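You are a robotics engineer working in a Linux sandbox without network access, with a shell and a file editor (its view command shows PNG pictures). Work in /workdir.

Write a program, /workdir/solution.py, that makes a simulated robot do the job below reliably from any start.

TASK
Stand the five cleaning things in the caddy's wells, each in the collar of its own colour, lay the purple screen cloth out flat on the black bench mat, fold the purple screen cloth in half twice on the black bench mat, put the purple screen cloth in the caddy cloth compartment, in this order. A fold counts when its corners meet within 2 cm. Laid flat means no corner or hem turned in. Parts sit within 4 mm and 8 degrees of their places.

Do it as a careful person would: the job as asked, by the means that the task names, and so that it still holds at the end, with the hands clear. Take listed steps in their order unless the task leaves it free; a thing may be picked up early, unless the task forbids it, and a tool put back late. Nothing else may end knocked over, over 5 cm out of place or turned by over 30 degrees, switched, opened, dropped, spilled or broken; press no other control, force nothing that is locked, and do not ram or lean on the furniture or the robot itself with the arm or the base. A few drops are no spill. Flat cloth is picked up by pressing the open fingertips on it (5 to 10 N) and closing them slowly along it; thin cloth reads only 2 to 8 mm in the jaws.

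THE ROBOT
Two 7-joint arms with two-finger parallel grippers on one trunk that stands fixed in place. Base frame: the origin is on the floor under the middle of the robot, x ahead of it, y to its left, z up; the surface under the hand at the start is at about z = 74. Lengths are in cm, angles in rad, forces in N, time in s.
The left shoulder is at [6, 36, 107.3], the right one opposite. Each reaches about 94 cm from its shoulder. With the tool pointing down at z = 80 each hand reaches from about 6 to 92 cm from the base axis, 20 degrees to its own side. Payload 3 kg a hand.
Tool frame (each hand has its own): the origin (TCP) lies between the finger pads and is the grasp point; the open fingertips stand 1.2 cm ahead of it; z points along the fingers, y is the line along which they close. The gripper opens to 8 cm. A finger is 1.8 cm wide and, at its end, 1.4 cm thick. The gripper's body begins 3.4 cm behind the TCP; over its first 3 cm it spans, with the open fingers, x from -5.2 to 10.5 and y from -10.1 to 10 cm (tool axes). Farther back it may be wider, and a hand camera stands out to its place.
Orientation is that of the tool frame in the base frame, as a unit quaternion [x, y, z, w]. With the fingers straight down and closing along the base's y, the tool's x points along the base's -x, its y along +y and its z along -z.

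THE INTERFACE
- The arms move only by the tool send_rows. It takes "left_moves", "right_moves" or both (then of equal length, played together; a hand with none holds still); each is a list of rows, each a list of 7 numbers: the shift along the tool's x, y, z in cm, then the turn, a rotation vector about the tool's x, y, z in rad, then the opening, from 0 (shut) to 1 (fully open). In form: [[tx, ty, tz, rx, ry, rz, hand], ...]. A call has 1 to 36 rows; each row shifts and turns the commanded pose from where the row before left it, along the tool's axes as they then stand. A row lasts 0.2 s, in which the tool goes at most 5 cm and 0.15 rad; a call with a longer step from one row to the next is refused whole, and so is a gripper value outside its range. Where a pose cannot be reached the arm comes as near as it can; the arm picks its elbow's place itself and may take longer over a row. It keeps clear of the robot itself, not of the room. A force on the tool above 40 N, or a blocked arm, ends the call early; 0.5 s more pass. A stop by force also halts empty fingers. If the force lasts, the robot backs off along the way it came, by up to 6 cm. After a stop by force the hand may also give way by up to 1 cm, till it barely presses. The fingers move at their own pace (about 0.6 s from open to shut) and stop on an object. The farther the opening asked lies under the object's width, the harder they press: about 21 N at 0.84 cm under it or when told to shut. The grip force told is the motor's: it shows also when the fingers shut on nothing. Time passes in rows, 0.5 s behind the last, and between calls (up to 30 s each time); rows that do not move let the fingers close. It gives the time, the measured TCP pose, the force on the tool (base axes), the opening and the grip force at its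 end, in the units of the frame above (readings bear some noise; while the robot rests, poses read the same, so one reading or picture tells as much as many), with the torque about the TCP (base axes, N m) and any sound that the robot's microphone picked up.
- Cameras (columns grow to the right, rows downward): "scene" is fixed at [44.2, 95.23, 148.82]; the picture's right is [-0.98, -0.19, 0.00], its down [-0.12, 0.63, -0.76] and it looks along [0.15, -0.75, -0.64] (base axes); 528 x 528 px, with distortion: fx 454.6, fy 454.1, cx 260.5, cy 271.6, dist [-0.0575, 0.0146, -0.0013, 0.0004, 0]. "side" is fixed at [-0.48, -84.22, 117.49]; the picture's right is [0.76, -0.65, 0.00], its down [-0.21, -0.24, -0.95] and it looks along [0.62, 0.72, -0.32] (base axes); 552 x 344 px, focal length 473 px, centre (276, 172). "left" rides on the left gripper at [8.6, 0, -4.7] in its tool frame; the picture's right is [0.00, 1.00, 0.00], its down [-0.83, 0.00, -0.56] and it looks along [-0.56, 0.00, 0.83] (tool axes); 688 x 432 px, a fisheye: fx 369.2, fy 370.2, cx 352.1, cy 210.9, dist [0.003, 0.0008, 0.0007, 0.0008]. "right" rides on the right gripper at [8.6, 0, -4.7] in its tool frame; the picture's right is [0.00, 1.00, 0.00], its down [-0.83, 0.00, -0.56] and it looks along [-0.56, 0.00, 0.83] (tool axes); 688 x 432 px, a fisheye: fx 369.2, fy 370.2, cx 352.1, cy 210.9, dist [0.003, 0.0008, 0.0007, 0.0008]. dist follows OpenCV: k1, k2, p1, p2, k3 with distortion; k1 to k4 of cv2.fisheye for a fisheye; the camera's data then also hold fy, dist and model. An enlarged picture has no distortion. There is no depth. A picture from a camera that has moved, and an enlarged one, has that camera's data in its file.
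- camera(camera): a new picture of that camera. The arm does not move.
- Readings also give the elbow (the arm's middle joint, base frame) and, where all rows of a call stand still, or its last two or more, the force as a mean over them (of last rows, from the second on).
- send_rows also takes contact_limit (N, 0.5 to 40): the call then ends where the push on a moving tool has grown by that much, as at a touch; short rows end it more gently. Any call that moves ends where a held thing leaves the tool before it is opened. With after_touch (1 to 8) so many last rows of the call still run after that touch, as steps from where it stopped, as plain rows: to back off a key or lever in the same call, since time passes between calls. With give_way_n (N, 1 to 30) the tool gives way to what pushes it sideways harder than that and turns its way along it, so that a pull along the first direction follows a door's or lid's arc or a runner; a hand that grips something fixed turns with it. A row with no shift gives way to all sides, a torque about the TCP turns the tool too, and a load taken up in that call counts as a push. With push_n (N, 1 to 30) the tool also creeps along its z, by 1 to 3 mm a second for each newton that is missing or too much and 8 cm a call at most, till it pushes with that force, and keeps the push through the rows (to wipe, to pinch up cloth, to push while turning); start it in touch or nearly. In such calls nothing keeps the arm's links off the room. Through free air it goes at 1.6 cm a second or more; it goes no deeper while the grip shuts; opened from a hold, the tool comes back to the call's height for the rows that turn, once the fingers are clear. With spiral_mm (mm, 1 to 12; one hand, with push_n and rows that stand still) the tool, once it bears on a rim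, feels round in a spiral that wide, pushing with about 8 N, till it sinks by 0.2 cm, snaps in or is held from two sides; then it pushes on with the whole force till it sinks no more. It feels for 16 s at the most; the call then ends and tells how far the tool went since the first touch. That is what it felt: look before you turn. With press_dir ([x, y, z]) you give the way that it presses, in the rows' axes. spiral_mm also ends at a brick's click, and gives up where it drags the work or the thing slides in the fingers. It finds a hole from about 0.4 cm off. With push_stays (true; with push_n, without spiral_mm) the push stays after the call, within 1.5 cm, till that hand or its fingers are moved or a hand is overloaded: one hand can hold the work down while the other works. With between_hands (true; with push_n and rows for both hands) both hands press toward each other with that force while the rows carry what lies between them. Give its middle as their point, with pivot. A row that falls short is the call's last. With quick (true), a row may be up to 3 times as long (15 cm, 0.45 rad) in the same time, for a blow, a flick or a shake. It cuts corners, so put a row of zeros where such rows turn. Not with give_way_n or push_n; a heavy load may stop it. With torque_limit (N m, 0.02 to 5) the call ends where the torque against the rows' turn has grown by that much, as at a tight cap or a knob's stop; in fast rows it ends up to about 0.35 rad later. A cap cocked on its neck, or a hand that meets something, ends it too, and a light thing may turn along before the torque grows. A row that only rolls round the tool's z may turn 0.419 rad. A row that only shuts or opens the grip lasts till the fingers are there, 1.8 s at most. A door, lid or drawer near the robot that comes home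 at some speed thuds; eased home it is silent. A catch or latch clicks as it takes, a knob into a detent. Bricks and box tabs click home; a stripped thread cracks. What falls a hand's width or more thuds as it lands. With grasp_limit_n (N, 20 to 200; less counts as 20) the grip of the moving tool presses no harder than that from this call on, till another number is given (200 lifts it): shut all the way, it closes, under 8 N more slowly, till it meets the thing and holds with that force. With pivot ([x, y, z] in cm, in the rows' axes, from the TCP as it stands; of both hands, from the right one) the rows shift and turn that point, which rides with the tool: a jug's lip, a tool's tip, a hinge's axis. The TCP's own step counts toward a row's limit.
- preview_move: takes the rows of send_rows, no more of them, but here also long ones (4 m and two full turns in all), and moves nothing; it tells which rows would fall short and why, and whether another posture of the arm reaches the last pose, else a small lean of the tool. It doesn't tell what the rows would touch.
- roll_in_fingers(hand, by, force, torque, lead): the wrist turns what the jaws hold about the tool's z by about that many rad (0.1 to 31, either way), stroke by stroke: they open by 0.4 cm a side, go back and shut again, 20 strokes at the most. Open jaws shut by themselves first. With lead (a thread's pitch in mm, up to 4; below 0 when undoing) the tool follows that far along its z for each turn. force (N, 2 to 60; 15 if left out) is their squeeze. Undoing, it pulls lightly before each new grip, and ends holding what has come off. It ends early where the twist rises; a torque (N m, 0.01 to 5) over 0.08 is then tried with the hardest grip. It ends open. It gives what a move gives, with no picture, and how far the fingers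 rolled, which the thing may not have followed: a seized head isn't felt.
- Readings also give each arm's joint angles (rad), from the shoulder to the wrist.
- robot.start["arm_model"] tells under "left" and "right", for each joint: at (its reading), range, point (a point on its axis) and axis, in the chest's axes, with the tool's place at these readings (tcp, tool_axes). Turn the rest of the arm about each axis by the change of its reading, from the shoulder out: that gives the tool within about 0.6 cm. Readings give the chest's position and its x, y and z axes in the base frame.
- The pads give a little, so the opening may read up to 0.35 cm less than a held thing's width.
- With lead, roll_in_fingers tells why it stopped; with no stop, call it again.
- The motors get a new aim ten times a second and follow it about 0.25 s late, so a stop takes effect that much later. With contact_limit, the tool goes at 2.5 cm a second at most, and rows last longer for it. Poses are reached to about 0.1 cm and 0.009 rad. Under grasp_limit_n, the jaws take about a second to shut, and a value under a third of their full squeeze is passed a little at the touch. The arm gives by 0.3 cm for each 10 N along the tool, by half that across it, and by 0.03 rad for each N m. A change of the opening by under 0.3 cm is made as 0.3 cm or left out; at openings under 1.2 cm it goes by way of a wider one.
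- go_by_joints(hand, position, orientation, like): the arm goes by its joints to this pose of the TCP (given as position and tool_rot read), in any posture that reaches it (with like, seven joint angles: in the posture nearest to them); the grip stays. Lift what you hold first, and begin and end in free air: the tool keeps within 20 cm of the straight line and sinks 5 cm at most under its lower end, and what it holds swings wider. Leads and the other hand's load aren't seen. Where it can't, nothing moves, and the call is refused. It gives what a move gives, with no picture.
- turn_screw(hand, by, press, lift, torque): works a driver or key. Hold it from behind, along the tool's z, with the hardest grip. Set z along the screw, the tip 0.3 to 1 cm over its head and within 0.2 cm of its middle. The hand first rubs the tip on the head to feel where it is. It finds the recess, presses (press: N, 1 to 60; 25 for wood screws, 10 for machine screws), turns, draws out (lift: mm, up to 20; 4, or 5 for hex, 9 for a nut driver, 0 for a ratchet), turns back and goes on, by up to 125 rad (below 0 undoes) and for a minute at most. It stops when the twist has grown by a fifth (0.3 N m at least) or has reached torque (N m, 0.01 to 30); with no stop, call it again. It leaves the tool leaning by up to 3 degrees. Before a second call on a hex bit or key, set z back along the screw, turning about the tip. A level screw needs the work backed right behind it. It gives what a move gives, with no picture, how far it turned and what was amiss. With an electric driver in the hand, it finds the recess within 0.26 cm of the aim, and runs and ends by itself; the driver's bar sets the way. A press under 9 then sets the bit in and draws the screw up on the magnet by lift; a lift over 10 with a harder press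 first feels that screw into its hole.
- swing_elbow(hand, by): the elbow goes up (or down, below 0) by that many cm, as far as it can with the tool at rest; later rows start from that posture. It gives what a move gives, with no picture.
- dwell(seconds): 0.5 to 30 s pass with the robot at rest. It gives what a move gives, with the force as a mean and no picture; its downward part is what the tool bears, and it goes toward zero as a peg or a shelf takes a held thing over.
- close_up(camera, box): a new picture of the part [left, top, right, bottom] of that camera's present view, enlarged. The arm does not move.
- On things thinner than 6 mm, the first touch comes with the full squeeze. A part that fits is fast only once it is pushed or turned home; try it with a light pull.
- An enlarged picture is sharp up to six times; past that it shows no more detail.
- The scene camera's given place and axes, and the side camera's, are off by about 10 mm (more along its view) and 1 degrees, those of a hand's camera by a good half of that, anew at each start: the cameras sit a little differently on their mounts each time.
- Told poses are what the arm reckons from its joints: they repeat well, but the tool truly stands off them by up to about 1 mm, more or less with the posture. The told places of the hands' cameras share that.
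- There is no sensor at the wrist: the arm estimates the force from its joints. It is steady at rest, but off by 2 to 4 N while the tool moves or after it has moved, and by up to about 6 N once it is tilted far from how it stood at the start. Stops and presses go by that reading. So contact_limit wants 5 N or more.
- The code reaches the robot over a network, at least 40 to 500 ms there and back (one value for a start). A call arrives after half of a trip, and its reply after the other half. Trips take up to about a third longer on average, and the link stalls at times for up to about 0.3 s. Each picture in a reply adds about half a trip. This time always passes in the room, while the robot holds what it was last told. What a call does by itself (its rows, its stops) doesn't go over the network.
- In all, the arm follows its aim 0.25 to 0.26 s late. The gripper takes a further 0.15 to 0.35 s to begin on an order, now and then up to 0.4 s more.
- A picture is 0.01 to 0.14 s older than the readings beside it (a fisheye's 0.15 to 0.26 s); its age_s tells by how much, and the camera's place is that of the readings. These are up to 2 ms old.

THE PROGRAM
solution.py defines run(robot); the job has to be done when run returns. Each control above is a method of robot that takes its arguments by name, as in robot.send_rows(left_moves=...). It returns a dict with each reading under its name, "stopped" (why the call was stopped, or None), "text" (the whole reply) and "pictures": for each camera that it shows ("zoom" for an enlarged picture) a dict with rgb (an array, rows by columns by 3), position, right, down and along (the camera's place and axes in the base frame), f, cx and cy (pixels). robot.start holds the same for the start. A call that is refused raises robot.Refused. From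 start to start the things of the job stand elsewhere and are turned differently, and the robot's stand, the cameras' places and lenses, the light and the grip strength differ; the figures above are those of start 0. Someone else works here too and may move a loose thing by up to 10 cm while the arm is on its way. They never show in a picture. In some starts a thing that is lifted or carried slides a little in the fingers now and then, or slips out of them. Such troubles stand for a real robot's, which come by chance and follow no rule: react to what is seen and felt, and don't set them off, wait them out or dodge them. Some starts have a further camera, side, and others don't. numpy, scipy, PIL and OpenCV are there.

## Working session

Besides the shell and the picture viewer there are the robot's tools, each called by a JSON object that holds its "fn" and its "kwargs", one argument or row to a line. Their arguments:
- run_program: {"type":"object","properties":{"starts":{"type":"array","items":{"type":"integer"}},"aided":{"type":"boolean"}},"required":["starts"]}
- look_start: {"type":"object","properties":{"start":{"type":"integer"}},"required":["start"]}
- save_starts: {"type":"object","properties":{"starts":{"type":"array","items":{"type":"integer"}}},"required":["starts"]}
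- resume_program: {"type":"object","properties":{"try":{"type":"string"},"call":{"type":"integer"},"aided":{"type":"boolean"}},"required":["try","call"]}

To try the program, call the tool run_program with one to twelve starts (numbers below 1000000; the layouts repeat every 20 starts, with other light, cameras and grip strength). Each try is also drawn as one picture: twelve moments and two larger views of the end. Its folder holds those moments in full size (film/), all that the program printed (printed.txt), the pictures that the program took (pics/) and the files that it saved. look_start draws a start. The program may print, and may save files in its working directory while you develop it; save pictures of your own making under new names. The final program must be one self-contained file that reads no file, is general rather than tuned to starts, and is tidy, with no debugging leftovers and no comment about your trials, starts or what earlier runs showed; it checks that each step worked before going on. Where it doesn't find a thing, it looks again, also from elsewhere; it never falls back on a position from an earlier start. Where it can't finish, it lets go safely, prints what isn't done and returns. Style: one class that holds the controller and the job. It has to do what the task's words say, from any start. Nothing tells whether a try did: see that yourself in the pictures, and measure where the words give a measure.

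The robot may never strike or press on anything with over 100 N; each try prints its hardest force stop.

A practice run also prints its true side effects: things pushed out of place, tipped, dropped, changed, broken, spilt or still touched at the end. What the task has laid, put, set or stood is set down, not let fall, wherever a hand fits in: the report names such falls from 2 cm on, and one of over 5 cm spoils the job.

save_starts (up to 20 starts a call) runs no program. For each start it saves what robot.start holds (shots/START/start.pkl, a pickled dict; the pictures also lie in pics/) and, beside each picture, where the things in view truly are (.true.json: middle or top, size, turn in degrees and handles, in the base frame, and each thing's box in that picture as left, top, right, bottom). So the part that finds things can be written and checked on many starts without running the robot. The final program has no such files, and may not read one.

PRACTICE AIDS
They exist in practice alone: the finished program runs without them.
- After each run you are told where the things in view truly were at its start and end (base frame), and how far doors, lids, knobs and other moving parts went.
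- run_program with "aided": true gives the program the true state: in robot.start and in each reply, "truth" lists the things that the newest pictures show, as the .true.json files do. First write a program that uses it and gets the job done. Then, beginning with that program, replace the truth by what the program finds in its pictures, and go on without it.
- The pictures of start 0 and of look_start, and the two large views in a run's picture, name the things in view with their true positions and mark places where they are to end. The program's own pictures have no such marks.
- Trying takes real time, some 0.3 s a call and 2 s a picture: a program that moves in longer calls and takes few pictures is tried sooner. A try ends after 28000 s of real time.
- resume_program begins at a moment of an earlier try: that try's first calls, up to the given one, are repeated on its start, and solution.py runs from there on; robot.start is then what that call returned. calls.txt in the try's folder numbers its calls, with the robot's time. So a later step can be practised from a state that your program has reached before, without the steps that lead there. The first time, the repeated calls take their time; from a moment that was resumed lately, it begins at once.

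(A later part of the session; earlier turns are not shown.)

View /workdir/v/a.png

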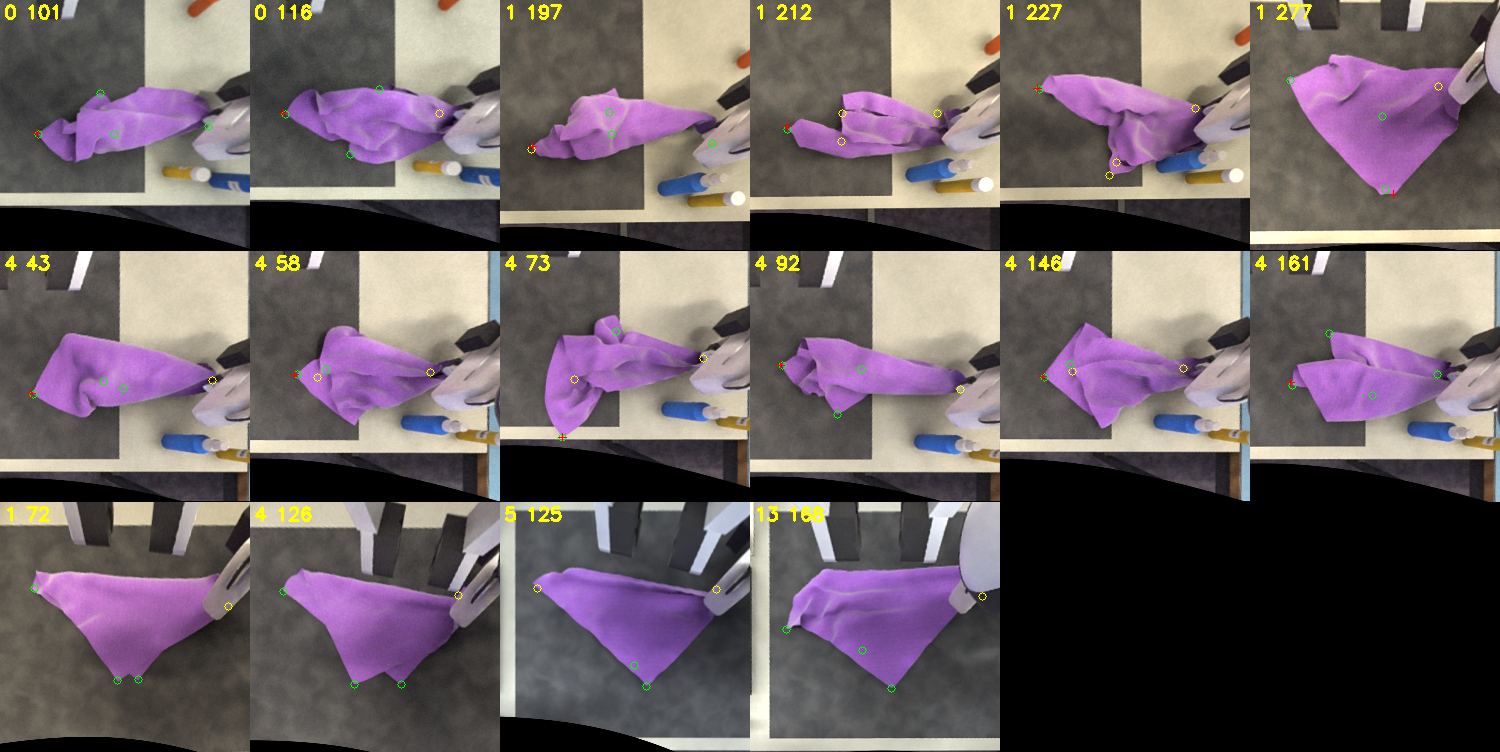

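```bash
cd /workdir; wc -l src/*.py; cat src/00_head.py src/10_geom.py src/20_motion.py
```

```text
   80 src/00_head.py
   45 src/10_geom.py
  145 src/20_motion.py
  173 src/30_camera.py
  181 src/40_things.py
  275 src/50_stock.py
  101 src/60_clothsee.py
  272 src/70_cloth.py
  133 src/80_fold.py
   15 src/90_run.py
 1420 total
"""Stock the screen-care caddy: five things into their wells, then spread, fold and stow the cloth."""
import re
from types import SimpleNamespace

import cv2
import numpy as np
from scipy import ndimage
from scipy.optimize import least_squares
from scipy.spatial.distance import cdist
from scipy.spatial.transform import Rotation

HANDS = ("left", "right")
SIDE = {"left": 1.0, "right": -1.0}
UP = np.array([0.0, 0.0, 1.0])
BENCH = 74.0                      # height of the bench top
TIP = 1.2                         # fingertips ahead of the TCP
MAT = np.array([45.5, 58.0])      # depth and width of the bench mat
FRONT = 25.5                      # from the mat's middle to the bench's front edge
WALL = 31.5                       # from the mat's middle to the wall behind the bench
EDGES = ((0, -1), (0, 1), (1, -1), (1, 1))

COLLAR_TOP = 77.1
WELL_FLOOR = 74.5
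WELL_ROW = 9.85                   # from the caddy's middle to its row of wells
CADDY = np.array([25.6, 20.0])
COMPARTMENT = -2.6                # from the caddy's middle to that of its cloth compartment

# The five things, in the order in which the hand still fits in between them. hue and spread are
# in degrees; shape lists (height, radius) from the foot up and is coloured up to `painted`; grip
# is the height at which the thing is held and width its width there; well is the place of its
# well along the row and collar the radius of its collar.
THINGS = {
    "green polish jar": SimpleNamespace(
        hue=142, spread=45, pale=0.2, shape=[(0, 1.88), (4.3, 1.88), (5.8, 1.9)],
        heel=0.2, label=(1.6, 3.9), painted=4.4, grip=5.0, width=3.8, well=-0.17, collar=2.06),
    "yellow swab tube": SimpleNamespace(
        hue=43, spread=11, pale=0.42, shape=[(0, 1.13), (6.9, 1.13), (8.0, 1.15)],
        heel=0.17, label=(3.5, 5.7), painted=6.8, grip=7.6, width=2.3, well=-4.23, collar=1.36),
    "red screen brush": SimpleNamespace(
        hue=1, spread=10, pale=0.42, shape=[(0, 0.92), (5.3, 0.92), (5.6, 0.82), (6.6, 0.82), (8.0, 1.05), (9.0, 0.5)],
        heel=0.17, label=(0, 0), painted=5.68, grip=7.7, width=2.1, well=3.61, collar=1.16),
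    "orange dust blower": SimpleNamespace(
        hue=19, spread=8, pale=0.45,
        shape=[(0, 1.32), (3.5, 1.32), (4.6, 1.69), (6.2, 1.69), (7.7, 0.6), (7.75, 0.48), (10.4, 0.22)],
        heel=0.17, label=(0, 0), painted=7.7, grip=9.2, width=0.9, well=-7.76, collar=1.6),
    "blue screen spray": SimpleNamespace(
        hue=221, spread=11, pale=0.45,
        shape=[(0, 1.58), (7.5, 1.58), (8.5, 0.97), (9.7, 0.95), (9.75, 0.63), (11.0, 0.63)],
        heel=0.17, label=(3.2, 5.5), painted=8.47, grip=9.8, width=1.9, well=7.39, collar=1.8),
}
CLOTH = 31.4                      # side of the square cloth
CELL = 0.2                        # of the maps of the cloth
PURPLE = SimpleNamespace(hue=279, spread=28, pale=0.2)

# Points inside a gripper's body, its camera and its wrist, in the tool's axes.
HAND_BODY = np.array([[x, y, z] for x in (-2, 2) for y in np.linspace(-8.5, 8.5, 6) for z in (-5, -9)]
                     + [[8.6, 0, -5], [6, 0, -9], [-5, 0, -12], [2, 0, -14], [-2, 0, -19], [2, 0, -19]], float)

Unfinished = RuntimeError           # raised where a step cannot be completed


class Job:
    """The arm controller, the vision and the steps of the job."""

    def __init__(self, robot):
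        self.robot = robot
        self.state = dict(robot.start)
        self.shoulder = {h: np.add(self.state["chest position"], self.state["arm_model"][h]["point"][0]) for h in HANDS}
        self.opening = {h: min(1.0, self.state[h + "_grip_width"] / 8) for h in HANDS}
        self.drift = {h: 0.0 for h in HANDS}
        self.mount = {h: np.zeros(6) for h in HANDS}
        self.balance = {h: np.ones(3) for h in HANDS}
        self.mat = None
        self.caddy = None
        self.seen = {}
        self.last_place = {}
        self.stocked = []
        self.cloth_place = None
        self.heap = np.zeros((0, 3))

    # ------------------------------------------------------------------ geometry

    @staticmethod
    def check(condition, trouble):
        if not condition:
            raise Unfinished(trouble)

    @staticmethod
    def unit(v):
        v = np.asarray(v, float)
        return v / np.maximum(np.linalg.norm(v, axis=-1, keepdims=True), 1e-9)

    @staticmethod
    def heading(degrees):
        return np.array([np.cos(np.radians(degrees)), np.sin(np.radians(degrees))])

    @staticmethod
    def bearing(v):
        return float(np.degrees(np.arctan2(v[1], v[0])))

    @staticmethod
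    def wrap(degrees, period=360.0):
        return (degrees + period / 2) % period - period / 2

    @staticmethod
    def tool(yaw=0.0, pitch=0.0, roll=0.0):
        """Tool axes for a stance. At zero the fingers point down and close along y, with the camera
        on the robot's side; pitch leans the fingers away from the camera, roll leans them along y."""
        turn = Rotation.from_euler("ZYX", [yaw, -pitch, roll], degrees=True).as_matrix()
        return turn @ np.diag([-1.0, 1.0, -1.0])

    @classmethod
    def placed(cls, frame, x, y):
        """Base coordinates of a point given in a level frame (x, y, turn in degrees)."""
        along = cls.heading(frame[2])
        return np.asarray(frame[:2]) + np.multiply.outer(x, along) + np.multiply.outer(y, [-along[1], along[0]])

    def on_mat(self, x, y):
        return self.placed(self.mat, x, y)

    @staticmethod
    def at_height(points, height):
        points = np.asarray(points, float)[..., :2]
        return np.concatenate([points, np.full_like(points[..., :1], height)], -1)

    # ------------------------------------------------------------------ arms

    def call(self, name, **arguments):
        reply = getattr(self.robot, name)(**arguments)
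        self.state.update(reply)
        return reply

    def position(self, hand):
        return np.array(self.state[hand + "_position"], float)

    def orientation(self, hand):
        return Rotation.from_quat(self.state[hand + "_tool_rot"]).as_matrix()

    def width(self, hand):
        return float(self.state[hand + "_grip_width"])

    def force(self, hand):
        return np.array(self.state[hand + "_wrist_force"], float)

    def azimuth(self, hand, position):
        return self.bearing(np.asarray(position)[:2] - self.shoulder[hand][:2])

    def stance(self, hand):
        """The tool's (yaw, pitch, roll), with the yaw counted as far as the wrist is wound."""
        axes = self.orientation(hand) @ np.diag([-1.0, 1.0, -1.0])
        yaw, pitch, roll = Rotation.from_matrix(axes).as_euler("ZYX", degrees=True)
        wound = self.azimuth(hand, self.position(hand)) + SIDE[hand] * np.degrees(self.state[hand + "_joint angles"][6])
        return np.array([wound + self.wrap(yaw - wound), -pitch, roll])

    def reaches(self, hand, position, stance, margin=0.0):
        """Whether the arm is long enough for this pose and its wrist turns that far."""
        along = self.tool(*stance)[:, 2]
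        flange = np.asarray(position) - 20.7 * along - self.shoulder[hand]
        ahead = flange @ along
        stretch = np.hypot(ahead, np.linalg.norm(flange - ahead * along) - 8.8)
        wound = SIDE[hand] * (stance[0] - self.azimuth(hand, position))
        return 23.3 < stretch < 70.6 - margin and -195 < wound < 105

    def track(self, step, turn, paths):
        """Each hand's (position, stance, opening) row by row along waypoints of that form, from where it is.
        None, or an item left out, keeps the former value."""
        tracks = {h: [(self.position(h), self.stance(h), self.opening[h])] for h in HANDS}
        for k in range(max(len(path) for path in paths.values())):
            now, goal, count = {h: tracks[h][-1] for h in HANDS}, {}, 1
            for h in HANDS:
                path = paths.get(h, [(None,)])
                position, stance, opening = (*path[min(k, len(path) - 1)], None, None)[:3]
                goal[h] = (now[h][0] if position is None else np.array(position, float),
                           now[h][1] if stance is None else np.array([*stance, 0.0, 0.0][:3]),
                           now[h][2] if opening is None else float(np.clip(opening, 0, 1)))
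                swing = np.abs(goal[h][1] - now[h][1])
                needed = max(np.linalg.norm(goal[h][0] - now[h][0]) / step, np.hypot(swing[1], swing[0] + swing[2]) / turn)
                count = max(count, int(np.ceil(needed - 1e-6)))
            for h in HANDS:
                positions, stances = (np.linspace(now[h][i], goal[h][i], count + 1)[1:] for i in (0, 1))
                tracks[h] += [(position, stance, goal[h][2]) for position, stance in zip(positions, stances)]
        return tracks

    def move(self, step=3.8, turn=7.0, rest=0, options=None, **paths):
        """Lead one or both hands through waypoints; returns why the arm stopped early, or None."""
        tracks = {h: [(position, self.tool(*stance), opening) for position, stance, opening in track + track[-1:] * rest]
                  for h, track in self.track(step, turn, paths).items()}
        gaps = [cdist(*(position + HAND_BODY @ axes.T for position, axes, _ in poses)).min() for poses in zip(*tracks.values())]
        self.check(min(gaps) > min(6.0, gaps[0] - 0.3), "the hands would have met")
        done, misses = 0, 0
        while done < len(gaps) - 1:
            rows = {h: self.rows(h, tracks[h][done + 1:done + 37]) for h in paths}
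            if misses > 4 or any(np.linalg.norm(r[0][:3]) > 4.95 or np.linalg.norm(r[0][3:6]) > 0.149 for r in rows.values()):
                return "out of reach"
            if self.send(rows, **(options or {})):
                return self.state["stopped"]
            short = re.search(r"out of reach.*?row (\d+)", self.state["text"])
            done, misses = done + (int(short[1]) if short else 36), misses + bool(short)
        for hand in [] if options else paths:
            self.raise_elbow(hand)
        return None

    def rows(self, hand, poses):
        """The rows that take a hand from where it is through poses (position, axes, opening)."""
        starts = [(self.position(hand), self.orientation(hand)), *poses]
        return [[*((position - start[0]) @ start[1]).tolist(), *Rotation.from_matrix(start[1].T @ axes).as_rotvec().tolist(), opening]
                for start, (position, axes, opening) in zip(starts, poses)]

    def send(self, rows, **options):
        """Play rows for one or both hands; returns why they were stopped, or None."""
        self.opening.update({h: r[-1][6] for h, r in rows.items()})
        return self.call("send_rows", **{h + "_moves": r for h, r in rows.items()}, **options)["stopped"]

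    def go(self, hand, position, stance=None, opening=None, **how):
        return self.move(**{hand: [(position, stance, opening)]}, **how)

    def arrived(self, hand, position, stance, within):
        off = Rotation.from_matrix(self.orientation(hand).T @ self.tool(*stance)).magnitude()
        return np.linalg.norm(self.position(hand) - position) < within and off < 0.005 + within / 10

    def settle(self, hand, position, stance):
        """Close the last millimetres to a pose; returns whether the arm got there."""
        for _ in range(3):
            if not self.arrived(hand, position, stance, 0.07):
                self.go(hand, position, stance, step=1.0)
        return self.arrived(hand, position, stance, 0.2)

    def travel(self, hand, position, stance, opening=None, level=92.0):
        """Go to a pose by a way that stays above everything on the bench."""
        here = self.position(hand)
        level = max(min(here[2], position[2]), min(level, max(here[2], position[2])), 89.0)
        path = [(self.at_height(here, level),)] if here[2] < level - 0.5 else []
        path += [(self.at_height(position, max(level, position[2])), stance, opening)]
        path += [(position,)] if position[2] < level - 1e-6 else []
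        return self.move(rest=1, **{hand: path})

    def repose(self, name, **arguments):
        """Ask for a change of posture, which the robot may refuse; returns whether it was made."""
        try:
            return not self.call(name, **arguments)["stopped"]
        except self.robot.Refused:
            return False

    def raise_elbow(self, hand):
        """Swing the elbow back up where it has drifted aside."""
        drift = abs(self.state[hand + "_joint angles"][2])
        if drift > max(0.5, self.drift[hand] + 0.25) and self.position(hand)[2] > 77.0:
            self.repose("swing_elbow", hand=hand, by=10.0)
            self.drift[hand] = abs(self.state[hand + "_joint angles"][2])
        self.drift[hand] = min(self.drift[hand], drift)

    def twist(self, hand):
        """How far the upper arm or the forearm is rolled out of the arm's plain posture."""
        angles = np.abs(self.state[hand + "_joint angles"])
        return max(angles[2], 0.7 * angles[4])

    def park(self, hand, opening=1.0):
        """Take a hand up and aside, and give its arm the plain posture."""
        place = np.array([max(self.mat[0] - 22, 42), SIDE[hand] * 40, 104.0])
        if np.linalg.norm(self.position(hand) - place) > 2:
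            self.travel(hand, place, (0, 0), opening)
        if self.twist(hand) > 0.35:
            self.repose("go_by_joints", hand=hand, position=place.tolist(), orientation=[0.0, 1.0, 0.0, 0.0],
                        like=[0.0, -0.35, 0.0, 2.5, 0.0, 1.0, 0.0])

    def use(self, hand):
        """Get an empty hand ready for work, with the other one out of its way."""
        self.park(HANDS[hand == "left"])
        if self.twist(hand) > 1.1:
            self.park(hand)
```

```bash
cd /workdir; cat src/60_clothsee.py src/70_cloth.py
```

```text
    # ------------------------------------------------------------------ seeing the cloth

    def cloth_shape(self, views, height=BENCH + 0.1):
        """The cloth's outline on the bench, counter-clockwise and evenly spaced, or None."""
        low = self.on_mat(-32, -62)
        cloth = clear = False
        for view in views:
            mask, seen = self.from_above(view, self.coloured(view, PURPLE).astype(np.float32), low, low + [64, 130], CELL, height)
            cloth, clear = cloth | (seen & (mask > 0.5)), clear | (seen & (mask <= 0.5))
        mask = ndimage.binary_opening(ndimage.binary_closing(cloth & ~clear, iterations=2))
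        contours, _ = cv2.findContours(mask.astype(np.uint8), cv2.RETR_EXTERNAL, cv2.CHAIN_APPROX_NONE)
        contour = max(contours, key=cv2.contourArea, default=None)
        if contour is None or cv2.contourArea(contour) * CELL ** 2 < 6:
            return None
        cells = contour[:, 0, ::-1]
        points = ndimage.gaussian_filter1d(low + cells * CELL, 1.2, axis=0, mode="wrap")
        if cv2.contourArea(points.astype(np.float32), oriented=True) < 0:
            points, cells = points[::-1], cells[::-1]
        sure = ~ndimage.binary_dilation(~(cloth | clear), iterations=3)[tuple(cells.T)]
        run = np.r_[0, np.cumsum(np.linalg.norm(np.diff(points, axis=0), axis=1))]
        even = np.arange(0, run[-1], CELL)
        points = np.column_stack([np.interp(even, run, column) for column in points.T])
        shape = SimpleNamespace(points=points, sure=np.interp(even, run, sure) > 0.99,
                                area=cv2.contourArea(contour) * CELL ** 2, middle=low + np.argwhere(mask).mean(0) * CELL)
        shape.corners = self.corners(shape)
        return shape

    def corners(self, shape):
        """The outline's pointed places, each with its two edges and how far it is from a flat right angle."""
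        points, reach = shape.points, int(2.5 / CELL)
        before, after = points - np.roll(points, reach, 0), np.roll(points, -reach, 0) - points
        turn = np.degrees(np.arctan2(before[:, 0] * after[:, 1] - before[:, 1] * after[:, 0], np.sum(before * after, 1)))
        found = []
        for k in np.flatnonzero((turn == ndimage.maximum_filter1d(turn, 2 * reach, mode="wrap")) & (turn > 35)):
            arcs = [(k + way * np.arange(int(0.7 / CELL), int(4.5 / CELL))) % len(points) for way in (1, -1)]
            if not shape.sure[np.r_[k, arcs[0][:12], arcs[1][:12]]].all():
                continue
            middles = np.array([points[arc].mean(0) for arc in arcs])
            edges = np.array([np.linalg.svd(points[arc] - middle)[2][0] for arc, middle in zip(arcs, middles)])
            edges *= np.sign(np.sum(edges * (middles - points[k]), 1))[:, None]
            normals = edges[:, ::-1] * [-1, 1]
            angle = np.degrees(np.arccos(np.clip(edges[0] @ edges[1], -1, 1)))
            if not 15 < angle < 150:
                continue
            tip = np.linalg.solve(normals, np.sum(normals * middles, 1))
            waviness = max(np.std((points[arc] - middle) @ normal) for arc, middle, normal in zip(arcs, middles, normals))
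            blunt = np.linalg.norm(points - tip, axis=1).min()
            found.append(SimpleNamespace(tip=tip if blunt < 0.6 else points[k], edges=edges, inward=self.unit(edges.sum(0)),
                                         angle=angle, index=k, flaw=abs(angle - 88) / 20 + waviness / 0.15 + blunt / 0.6))
        return found

    def rectangle(self, shape):
        """The least rectangle round an outline: its size and how much of it is filled; also the four
        points where the cloth's hems would meet, and how far the outline stays from each of them."""
        box = cv2.boxPoints(cv2.minAreaRect(shape.points.astype(np.float32))).astype(float)
        ends = box[np.argsort(box @ self.heading(self.mat[2]))].reshape(2, 2, 2)
        corners = np.array([end[np.argsort(-end[:, 1])] for end in ends])
        depth, width = corners[1, 0] - corners[0, 0], corners[0, 0] - corners[0, 1]
        size = np.linalg.norm([depth, width], axis=1)
        tips = []
        for corner in corners.reshape(4, 2):
            ways = self.unit([depth, width])
            ways *= np.sign(ways @ (box.mean(0) - corner))[:, None]
            local = (shape.points - corner) @ ways.T
            hems = [local[(np.abs(local[:, 1 - k] - 5.5) < 2) & (local[:, k] < size[k] / 2), k] for k in (0, 1)]
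            tips.append(corner + [np.median(hem) if len(hem) else 0.0 for hem in hems] @ ways)
        return SimpleNamespace(tips=np.array(tips), size=size, inward=self.unit(depth), leftward=self.unit(width),
                               middle=box.mean(0), filled=shape.area / size.prod(), shape=shape,
                               gaps=cdist(tips, shape.points).min(1))

    def side(self, box, way):
        """The middle of that side of a rectangle's cloth which faces a way."""
        offsets = box.shape.points - box.middle
        return box.middle + way * np.median((offsets @ way)[(np.abs(offsets @ [-way[1], way[0]]) < 3.5) & (offsets @ way > 0)])

    def layers(self, box, slack=0.0):
        """1, 2 or 4 where a rectangle is the cloth laid flat, or neatly folded once or twice; else 0."""
        for count, size, over, filled, gap in ((1, (CLOTH, CLOTH), 2.4, 0.93, 1.1),
                                               (2, (CLOTH / 2, CLOTH), 1.5, 0.93, 1.2),
                                               (4, (CLOTH / 2, CLOTH / 2), 2.3, 0.88, 1.8)):
            excess = box.size - size
            if -0.5 < excess.min() and excess.max() < over and box.filled > filled and box.gaps.max() < gap + slack:
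                return count
        return 0

    def trailing(self, shape, direction):
        """The well formed corner that lies farthest in a direction, or else the outline's farthest point."""
        tip = shape.points[np.argmax(shape.points @ direction)]
        inward = self.bearing(shape.points[np.linalg.norm(shape.points - tip, axis=1) < 6].mean(0) - tip)
        blunt = SimpleNamespace(tip=tip, edges=self.heading(inward + np.array([-45, 45])).T, angle=90, flaw=3.5)
        corners = [c for c in shape.corners if c.tip @ direction > tip @ direction - 4 and c.angle < 125]
        return max([*corners, blunt], key=lambda c: c.tip @ direction - 2 * c.flaw)

    def hem_ends(self, shape):
        """Two clean corners with a whole hem between them, the left one first, or None."""
        pairs = [(a, b) for a in shape.corners for b in shape.corners
                 if a.tip[1] > b.tip[1] and max(a.flaw, b.flaw) < 2.0 and abs(np.linalg.norm(a.tip - b.tip) - CLOTH) < 1.5
                 and self.can_pinch("left", a.tip) and self.can_pinch("right", b.tip)
                 and np.max(a.edges @ self.unit(b.tip - a.tip)) > 0.95 and np.max(b.edges @ self.unit(a.tip - b.tip)) > 0.95]
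        return min(pairs, key=lambda pair: pair[0].flaw + pair[1].flaw + abs(pair[0].tip[0] - pair[1].tip[0]) / 15, default=None)

    # ------------------------------------------------------------------ handling the cloth

    def spot(self, depth, across=0.0, height=BENCH):
        """A point at a depth from the bench's front edge, across from the lane that both hands reach well."""
        return self.at_height(self.on_mat(depth - FRONT, np.clip(-self.mat[1], -8.0, 6.0) + across), height)

    def pose_at(self, hand, position, yaw):
        """A position with the stance at this yaw that leans least and still reaches it."""
        away = self.heading(self.azimuth(hand, position) - yaw)
        stances = [(yaw, lean * away[0], lean * away[1]) for lean in (0, 4, -4, 8, -8, 12, -12, 16, 20)]
        return np.array(position, float), next((s for s in stances if self.reaches(hand, position, s, 0.7)), stances[0])

    def can_pinch(self, hand, point):
        return self.reaches(hand, self.at_height(point, BENCH + TIP), (self.azimuth(hand, point), 0), 0.5)

    def overlook(self, hand, point, height=40.0):
        """The cloth's outline, seen from nearly straight above a point, or None."""
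        for pitch in (-25, -15, -5, 5, 15):
            sight = self.heading(pitch + 27)
            eye = self.at_height(point, BENCH) + height * np.array([-sight[1], 0, sight[0]])
            position = eye - self.tool(0, pitch) @ [8.6, 0, -4.7]
            if self.reaches(hand, position, (0, pitch), 1.0):
                break
        self.travel(hand, position, (0, pitch), 0.2)
        return self.cloth_shape([self.look(hand)])

    def find_cloth(self, height=46.0):
        """The cloth's outline, looked for first where it was left and then all over the bench."""
        for place in (self.cloth_place, self.spot(21), self.on_mat(-3, -41), self.on_mat(-3, 35)):
            shape = None
            for _ in range(0 if place is None else 3):
                hand = "left" if place[1] > self.spot(21, 6)[1] else "right"
                self.use(hand)
                shape = self.overlook(hand, place, height)
                if not shape or shape.sure.mean() > 0.99:
                    break
                place, height = shape.middle, 46.0
            if shape:
                self.cloth_place = shape.middle
                return shape
        raise Unfinished("the cloth was not found")

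    def has_cloth(self, *hands):
        return all(0.07 < self.width(hand) < 1.5 and self.opening[hand] == 0 for hand in hands)

    def apart(self):
        return float(np.linalg.norm(self.position("left") - self.position("right")))

    def hover(self, poses, gap):
        """Bring one or both hands over their poses; two of them turn before they come near each other."""
        if len(poses) == 2:
            self.move(**{h: [(self.at_height(p, 92.0) + [0, SIDE[h] * max(17 - abs(p[1] - self.spot(0)[1]), 0), 0], s, gap / 8)]
                         for h, (p, s) in poses.items()})
        self.move(**{h: [(self.at_height(p, 89.0), s, gap / 8)] for h, (p, s) in poses.items()})

    def touch(self, poses, gap, force):
        """Set the fingertips of one or both hands, gap apart, down on the cloth."""
        self.move(step=2.0, **{h: [(self.at_height(p, BENCH + 4.8), s, gap / 8)] for h, (p, s) in poses.items()})
        self.check(all(self.arrived(h, self.at_height(p, BENCH + 4.8), s, 0.6) for h, (p, s) in poses.items()),
                   "a hand did not reach the cloth")
        self.move(step=0.8, options={"contact_limit": 8}, **{h: [(self.at_height(p, BENCH + TIP + 0.65),)] for h, (p, _) in poses.items()})
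        self.send({h: [[0.0] * 6 + [gap / 8]] * 2 for h in poses}, push_n=force)

    def gather(self, hands, gap, end, force, toward=(0.0, 0.0)):
        """Close the pressed fingertips slowly from gap to end; the finger on the side `toward` stays in place."""
        for _ in range(3):
            gaps = np.r_[gap, np.arange(gap - 0.4, max(end, 1.3), -0.4), [g for g in (0.9, 0.45) if end < g < gap], end, end]
            ways = {h: self.at_height(toward, 0.0) @ self.orientation(h) / 2 for h in hands}
            rows = {h: [[*(ways[h] * shut).tolist(), 0.0, 0.0, 0.0, g / 8] for g, shut in zip(gaps, -np.diff(np.r_[gap, gaps]))]
                    for h in hands}
            if not self.send(rows, push_n=force):
                return
            gap = max(end, *(self.width(h) for h in hands))

    def pinch(self, poses, gap, force=7, toward=(0.0, 0.0)):
        """Pinch up the cloth with one or both hands; returns whether they hold it."""
        self.touch(poses, gap, force)
        self.gather(poses, gap, 0.0, force, toward)
        self.move(step=0.6, rest=1, **{h: [(self.position(h) + 1.2 * UP, None, 0.0)] for h in poses})
        if self.has_cloth(*poses):
            return True
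        self.release(*poses)
        return False

    def lift_off(self, *hands):
        self.move(step=2.0, **{h: [(self.at_height(self.position(h), max(89.0, self.position(h)[2])),)] for h in hands})

    def release(self, *hands, gap=4.0):
        """Open the fingers where they are and lift them off."""
        self.move(rest=3, **{h: [(None, None, gap / 8)] for h in hands})
        self.lift_off(*hands)

    def take(self, hand, corner, hem, along=1.3, across=3.2, gap=4.0):
        """Pinch the cloth at a corner, a little along one of its hems, closing along the other."""
        for attempt in range(3):
            yaw = self.azimuth(hand, corner.tip) - SIDE[hand] * 45
            yaw += self.wrap(self.bearing(corner.edges[hem]) - yaw)
            if not -185 < SIDE[hand] * (yaw - self.azimuth(hand, corner.tip)) < 95:
                yaw -= 180 * np.sign(yaw)
            self.travel(hand, *self.pose_at(hand, self.at_height(corner.tip, 89.0), yaw), 0.2)
            shape = self.cloth_shape([self.look(hand)])
            self.check(shape and cdist([corner.tip], shape.points).min() < 2.0, "the cloth's corner was not where it had been seen")
            corner = min((c for c in shape.corners if np.linalg.norm(c.tip - corner.tip) < 2.5), key=lambda c: c.flaw, default=corner)
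            yaw += self.wrap(self.bearing(corner.edges[hem]) - yaw, 180)
            point = corner.tip + (along + 0.3 * attempt) * corner.edges[hem] + (across + 0.5 * attempt) * corner.edges[1 - hem]
            if self.pinch({hand: self.pose_at(hand, self.at_height(point, BENCH + 2), yaw)}, gap + 0.8 * attempt):
                return
        raise Unfinished("the cloth's corner could not be pinched")

    def tow(self, step=2.5, **paths):
        """Lead the held cloth along a path for each hand."""
        self.check(not self.move(step=step, rest=1, **paths) and self.has_cloth(*paths), "the cloth was lost on the way")

    def lead(self, hand, points, yaw, step=2.5):
        """Lead the cloth with one hand through points given as (depth, across, height)."""
        self.tow(step, **{hand: [self.pose_at(hand, self.spot(*point), yaw) for point in points]})

    def lead_both(self, points, apart, yaws=(-90, 90), step=2.5):
        """The same with both hands side by side; the points are for the middle between them."""
        self.tow(step, **{hand: [self.pose_at(hand, self.spot(depth, across + SIDE[hand] * apart / 2, height), yaw)
                                 for depth, across, height in points] for hand, yaw in zip(HANDS, yaws)})

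    def shake(self, *hands):
        """Jog the hanging cloth up and down, so that its folds fall out, and let it come to rest."""
        jog = {h: 2.5 * UP @ self.orientation(h) for h in hands}
        self.send({h: [[*(way * jog[h]).tolist(), 0.0, 0.0, 0.0, 0.0] for way in (1, -1, 1, -1, 1, -1, 0, 0, 0, 0, 0)] for h in hands})

    def stretch(self, most):
        """Draw the hands apart until the cloth between them is taut; returns how far apart they are."""
        self.go("left", self.position("left") + [0, max(most - self.apart(), 0.1), 0], step=0.25, options={"contact_limit": 5})
        return self.apart()

    def let_down(self):
        """Lower whatever cloth the hands still hold onto the mat, let go, and take the hands away."""
        hands = [hand for hand in HANDS if self.has_cloth(hand)]
        if hands:
            middle = np.mean([self.position(hand) for hand in hands], axis=0)
            if middle[2] > 80 or middle[0] < self.spot(3)[0]:
                goal = self.spot(18, 0, 78.5)
                shifts = [self.at_height(goal, max(middle[2], 86.0)) - middle, goal - middle]
                self.move(step=2.5, **{hand: [(self.position(hand) + shift,) for shift in shifts] for hand in hands})
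                self.cloth_place = goal[:2]
            self.release(*hands)
        self.part()

    def part(self):
        """Lift both hands and take them to their own sides."""
        self.lift_off(*HANDS)
        if self.apart() < 34:
            self.move(**{h: [(self.position(h) + [0, SIDE[h] * 14, 3],)] for h in HANDS})

    # ------------------------------------------------------------------ laying the cloth out

    def toss(self, shape):
        """Take the cloth up by its middle and trail it out on the mat, so that a corner lies free at its right end."""
        hand = "right" if self.can_pinch("right", shape.middle) else "left"
        self.use(hand)
        pose = self.pose_at(hand, self.at_height(shape.middle, BENCH + 3.5), 0)
        self.travel(hand, self.at_height(pose[0], 90.0), pose[1], 0.75)
        self.go(hand, pose[0], step=1.0, options={"contact_limit": 6})
        self.move(rest=3, **{hand: [(None, None, 0.0)]})
        self.check(self.has_cloth(hand) or self.pinch({hand: pose}, 5.0), "the cloth could not be taken up")
        self.cloth_place = self.spot(19, -6)[:2]
        start = -34 if hand == "right" else -10
        self.tow(3.0, **{hand: [self.pose_at(hand, point, 0) for point in (self.at_height(pose[0], 112.0), self.spot(19, start, 114.0))]})
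        self.shake(hand)
        self.lead(hand, [(19, start, 106.0), (19, 5, 80.0), (19, 11, 78.0)], 0, 3.0)
        self.release(hand)

    def free_corner(self, hand, point, way):
        shape = self.overlook(hand, point)
        self.check(shape, "the cloth was not where it had been laid")
        return self.trailing(shape, self.heading(way))

    def hold_across(self, shape):
        """Get two opposite corners into the hands. Trailed by one corner, the cloth shows the other at its end."""
        corner = min((c for c in shape.corners if c.flaw < 1.6 and self.can_pinch("right", c.tip)),
                     key=lambda c: c.flaw, default=None)
        if corner is None or shape.area < 280:
            self.toss(shape)
            self.use("right")
            corner = self.free_corner("right", self.spot(21, -10), -90)
        self.cloth_place = self.spot(17, -16)[:2]
        for _ in range(3):
            self.use("right")
            self.take("right", corner, 0)
            across = self.position("right")[1] - self.spot(0)[1]
            self.lead("right", [(19, across / 2, 100.0), (17, 5, 121.0)], 45, 3.5)
            self.shake("right")
            self.lead("right", [(17, 5, 118.5), (17, -4, 114.5), (17, -14, 109.0), (17, -37, 83.0), (17, -44, 77.5)], 45, 3.0)
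            corner = self.free_corner("left", self.spot(17, -8), 90)
            if np.linalg.norm(corner.tip - self.position("right")[:2]) > 35.0:
                return self.take("left", corner, 1, 1.5, 6.5)
            self.release("right")
        raise Unfinished("the cloth was not held by a corner")

    def hold_along(self):
        """Trail the cloth by its diagonal, which shows a third corner, and move the left hand to that one."""
        yaws = (self.stance("left")[0] + self.wrap(-45 - self.stance("left")[0], 180), 45)
        near = max(4.0, 40.0 - self.spot(0)[0])
        self.cloth_place = self.spot(near + 18)[:2]
        self.lead_both([(17, -10, 96.0), (near + 4, -2, 103.0)], min(self.apart(), 36.0) - 4, yaws, 3.0)
        apart = self.stretch(40.0) - 1.2
        self.check(apart > 31.0, "the cloth was not held by opposite corners")
        self.shake(*HANDS)
        self.lead_both([(near + depth, -2, height) for depth, height in ((0, 102.0), (0, 98.5), (6, 95.5), (11, 91.5), (23, 80.0), (28, 78.0))],
                       apart, yaws)
        self.release("left")
        corner = self.free_corner("left", self.spot(near + 14), 195)
        hem = self.position("right")[:2] - corner.tip
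        self.check(20 < np.linalg.norm(hem) < 32, "no neighbouring corner lay free")
        self.take("left", corner, int(np.argmax(corner.edges @ hem)))

    def take_hem(self, ends):
        """Take two neighbouring corners, one in each hand."""
        self.use("right")
        for hand, corner, other in (("right", ends[1], ends[0]), ("left", ends[0], ends[1])):
            self.take(hand, corner, int(np.argmax(corner.edges @ (other.tip - corner.tip))))

    def lay(self):
        """Lay the cloth down toward the robot, so that the hem that was held unfolds over the bench's edge."""
        self.cloth_place = self.spot(19)[:2]
        self.lead_both([(22, 0, 98.0), (20, 0, 109.0)], min(self.apart(), 24) - 2, step=3.0)
        apart = self.stretch(28.5) - 0.7
        self.check(apart > 22.0, "the cloth was not held by the ends of a hem")
        self.shake(*HANDS)
        self.lead_both([(34, 0, 109.0), (34, 0, 105.5), (27, 0, 102.0), (21, 0, 97.5), (5, 0, 81.0), (-3, 0, 77.5)], apart, step=2.0)
        self.release(*HANDS)

    def draw_back(self):
        """Press on the far hem and slide the cloth back over the edge onto the mat, which smooths it."""
        self.use("right")
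        shape = self.overlook("right", self.spot(15), 42.0)
        self.check(shape and shape.area > 450, "the cloth did not lie open")
        points = ndimage.gaussian_filter1d(shape.points, 2, axis=0, mode="wrap")
        poses = {}
        for hand in HANDS:
            corner = points[np.argmax(points @ [1.0, SIDE[hand]])]
            poses[hand] = self.pose_at(hand, self.at_height(corner - [1.8, SIDE[hand] * 2.8], BENCH + 2), -SIDE[hand] * 60)
        self.check(poses["left"][0][1] - poses["right"][0][1] > 17, "the cloth did not lie open")
        self.hover(poses, 0.0)
        self.touch(poses, 0.0, 5)
        goals = {h: self.pose_at(h, [self.spot(35.0)[0], *self.position(h)[1:]], -SIDE[h] * 60) for h in HANDS}
        self.move(step=0.7, rest=1, options={"push_n": 5}, **{h: [goal] for h, goal in goals.items()})
        self.part()
        self.cloth_place = self.spot(21)[:2]

    def tauten(self, ends):
        """Press on both ends of a hem, the left one first, and slide them apart until its wrinkles are out."""
        way = self.unit(ends[0] - ends[1])
        inward = self.unit(self.cloth_place - ends.mean(0))
        poses = {h: self.pose_at(h, self.at_height(end + 2.0 * inward - SIDE[h] * 2.2 * way, BENCH + 2), -SIDE[h] * 60)
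                 for h, end in zip(HANDS, ends)}
        slack = CLOTH + 1.6 - np.linalg.norm(ends[0] - ends[1])
        self.hover(poses, 0.0)
        self.touch(poses, 0.0, 4)
        self.move(step=0.25, rest=2, options={"push_n": 4},
                  **{h: [(self.position(h) + SIDE[h] * slack / 2 * self.at_height(way, 0.0),)] for h in HANDS})
        self.part()

    def smooth(self, box):
        """Brush the corners that are curled in outward with a shut fingertip."""
        for tip in box.tips[box.gaps > 0.75]:
            hand, out = "left" if tip[1] > box.middle[1] else "right", self.unit(tip - box.middle)
            yaw = self.wrap(self.bearing(out) + SIDE[hand] * 20, 180) - SIDE[hand] * 20
            end, stance = self.pose_at(hand, self.at_height(tip, BENCH + TIP + 0.4), yaw)
            start = end - 7.0 * self.at_height(out, 0.0)
            self.use(hand)
            self.travel(hand, start + 3 * UP, stance, 0.0)
            self.move(step=0.4, rest=2, options={"contact_limit": 8}, **{hand: [(start,), (end,)]})
            self.lift_off(hand)
```

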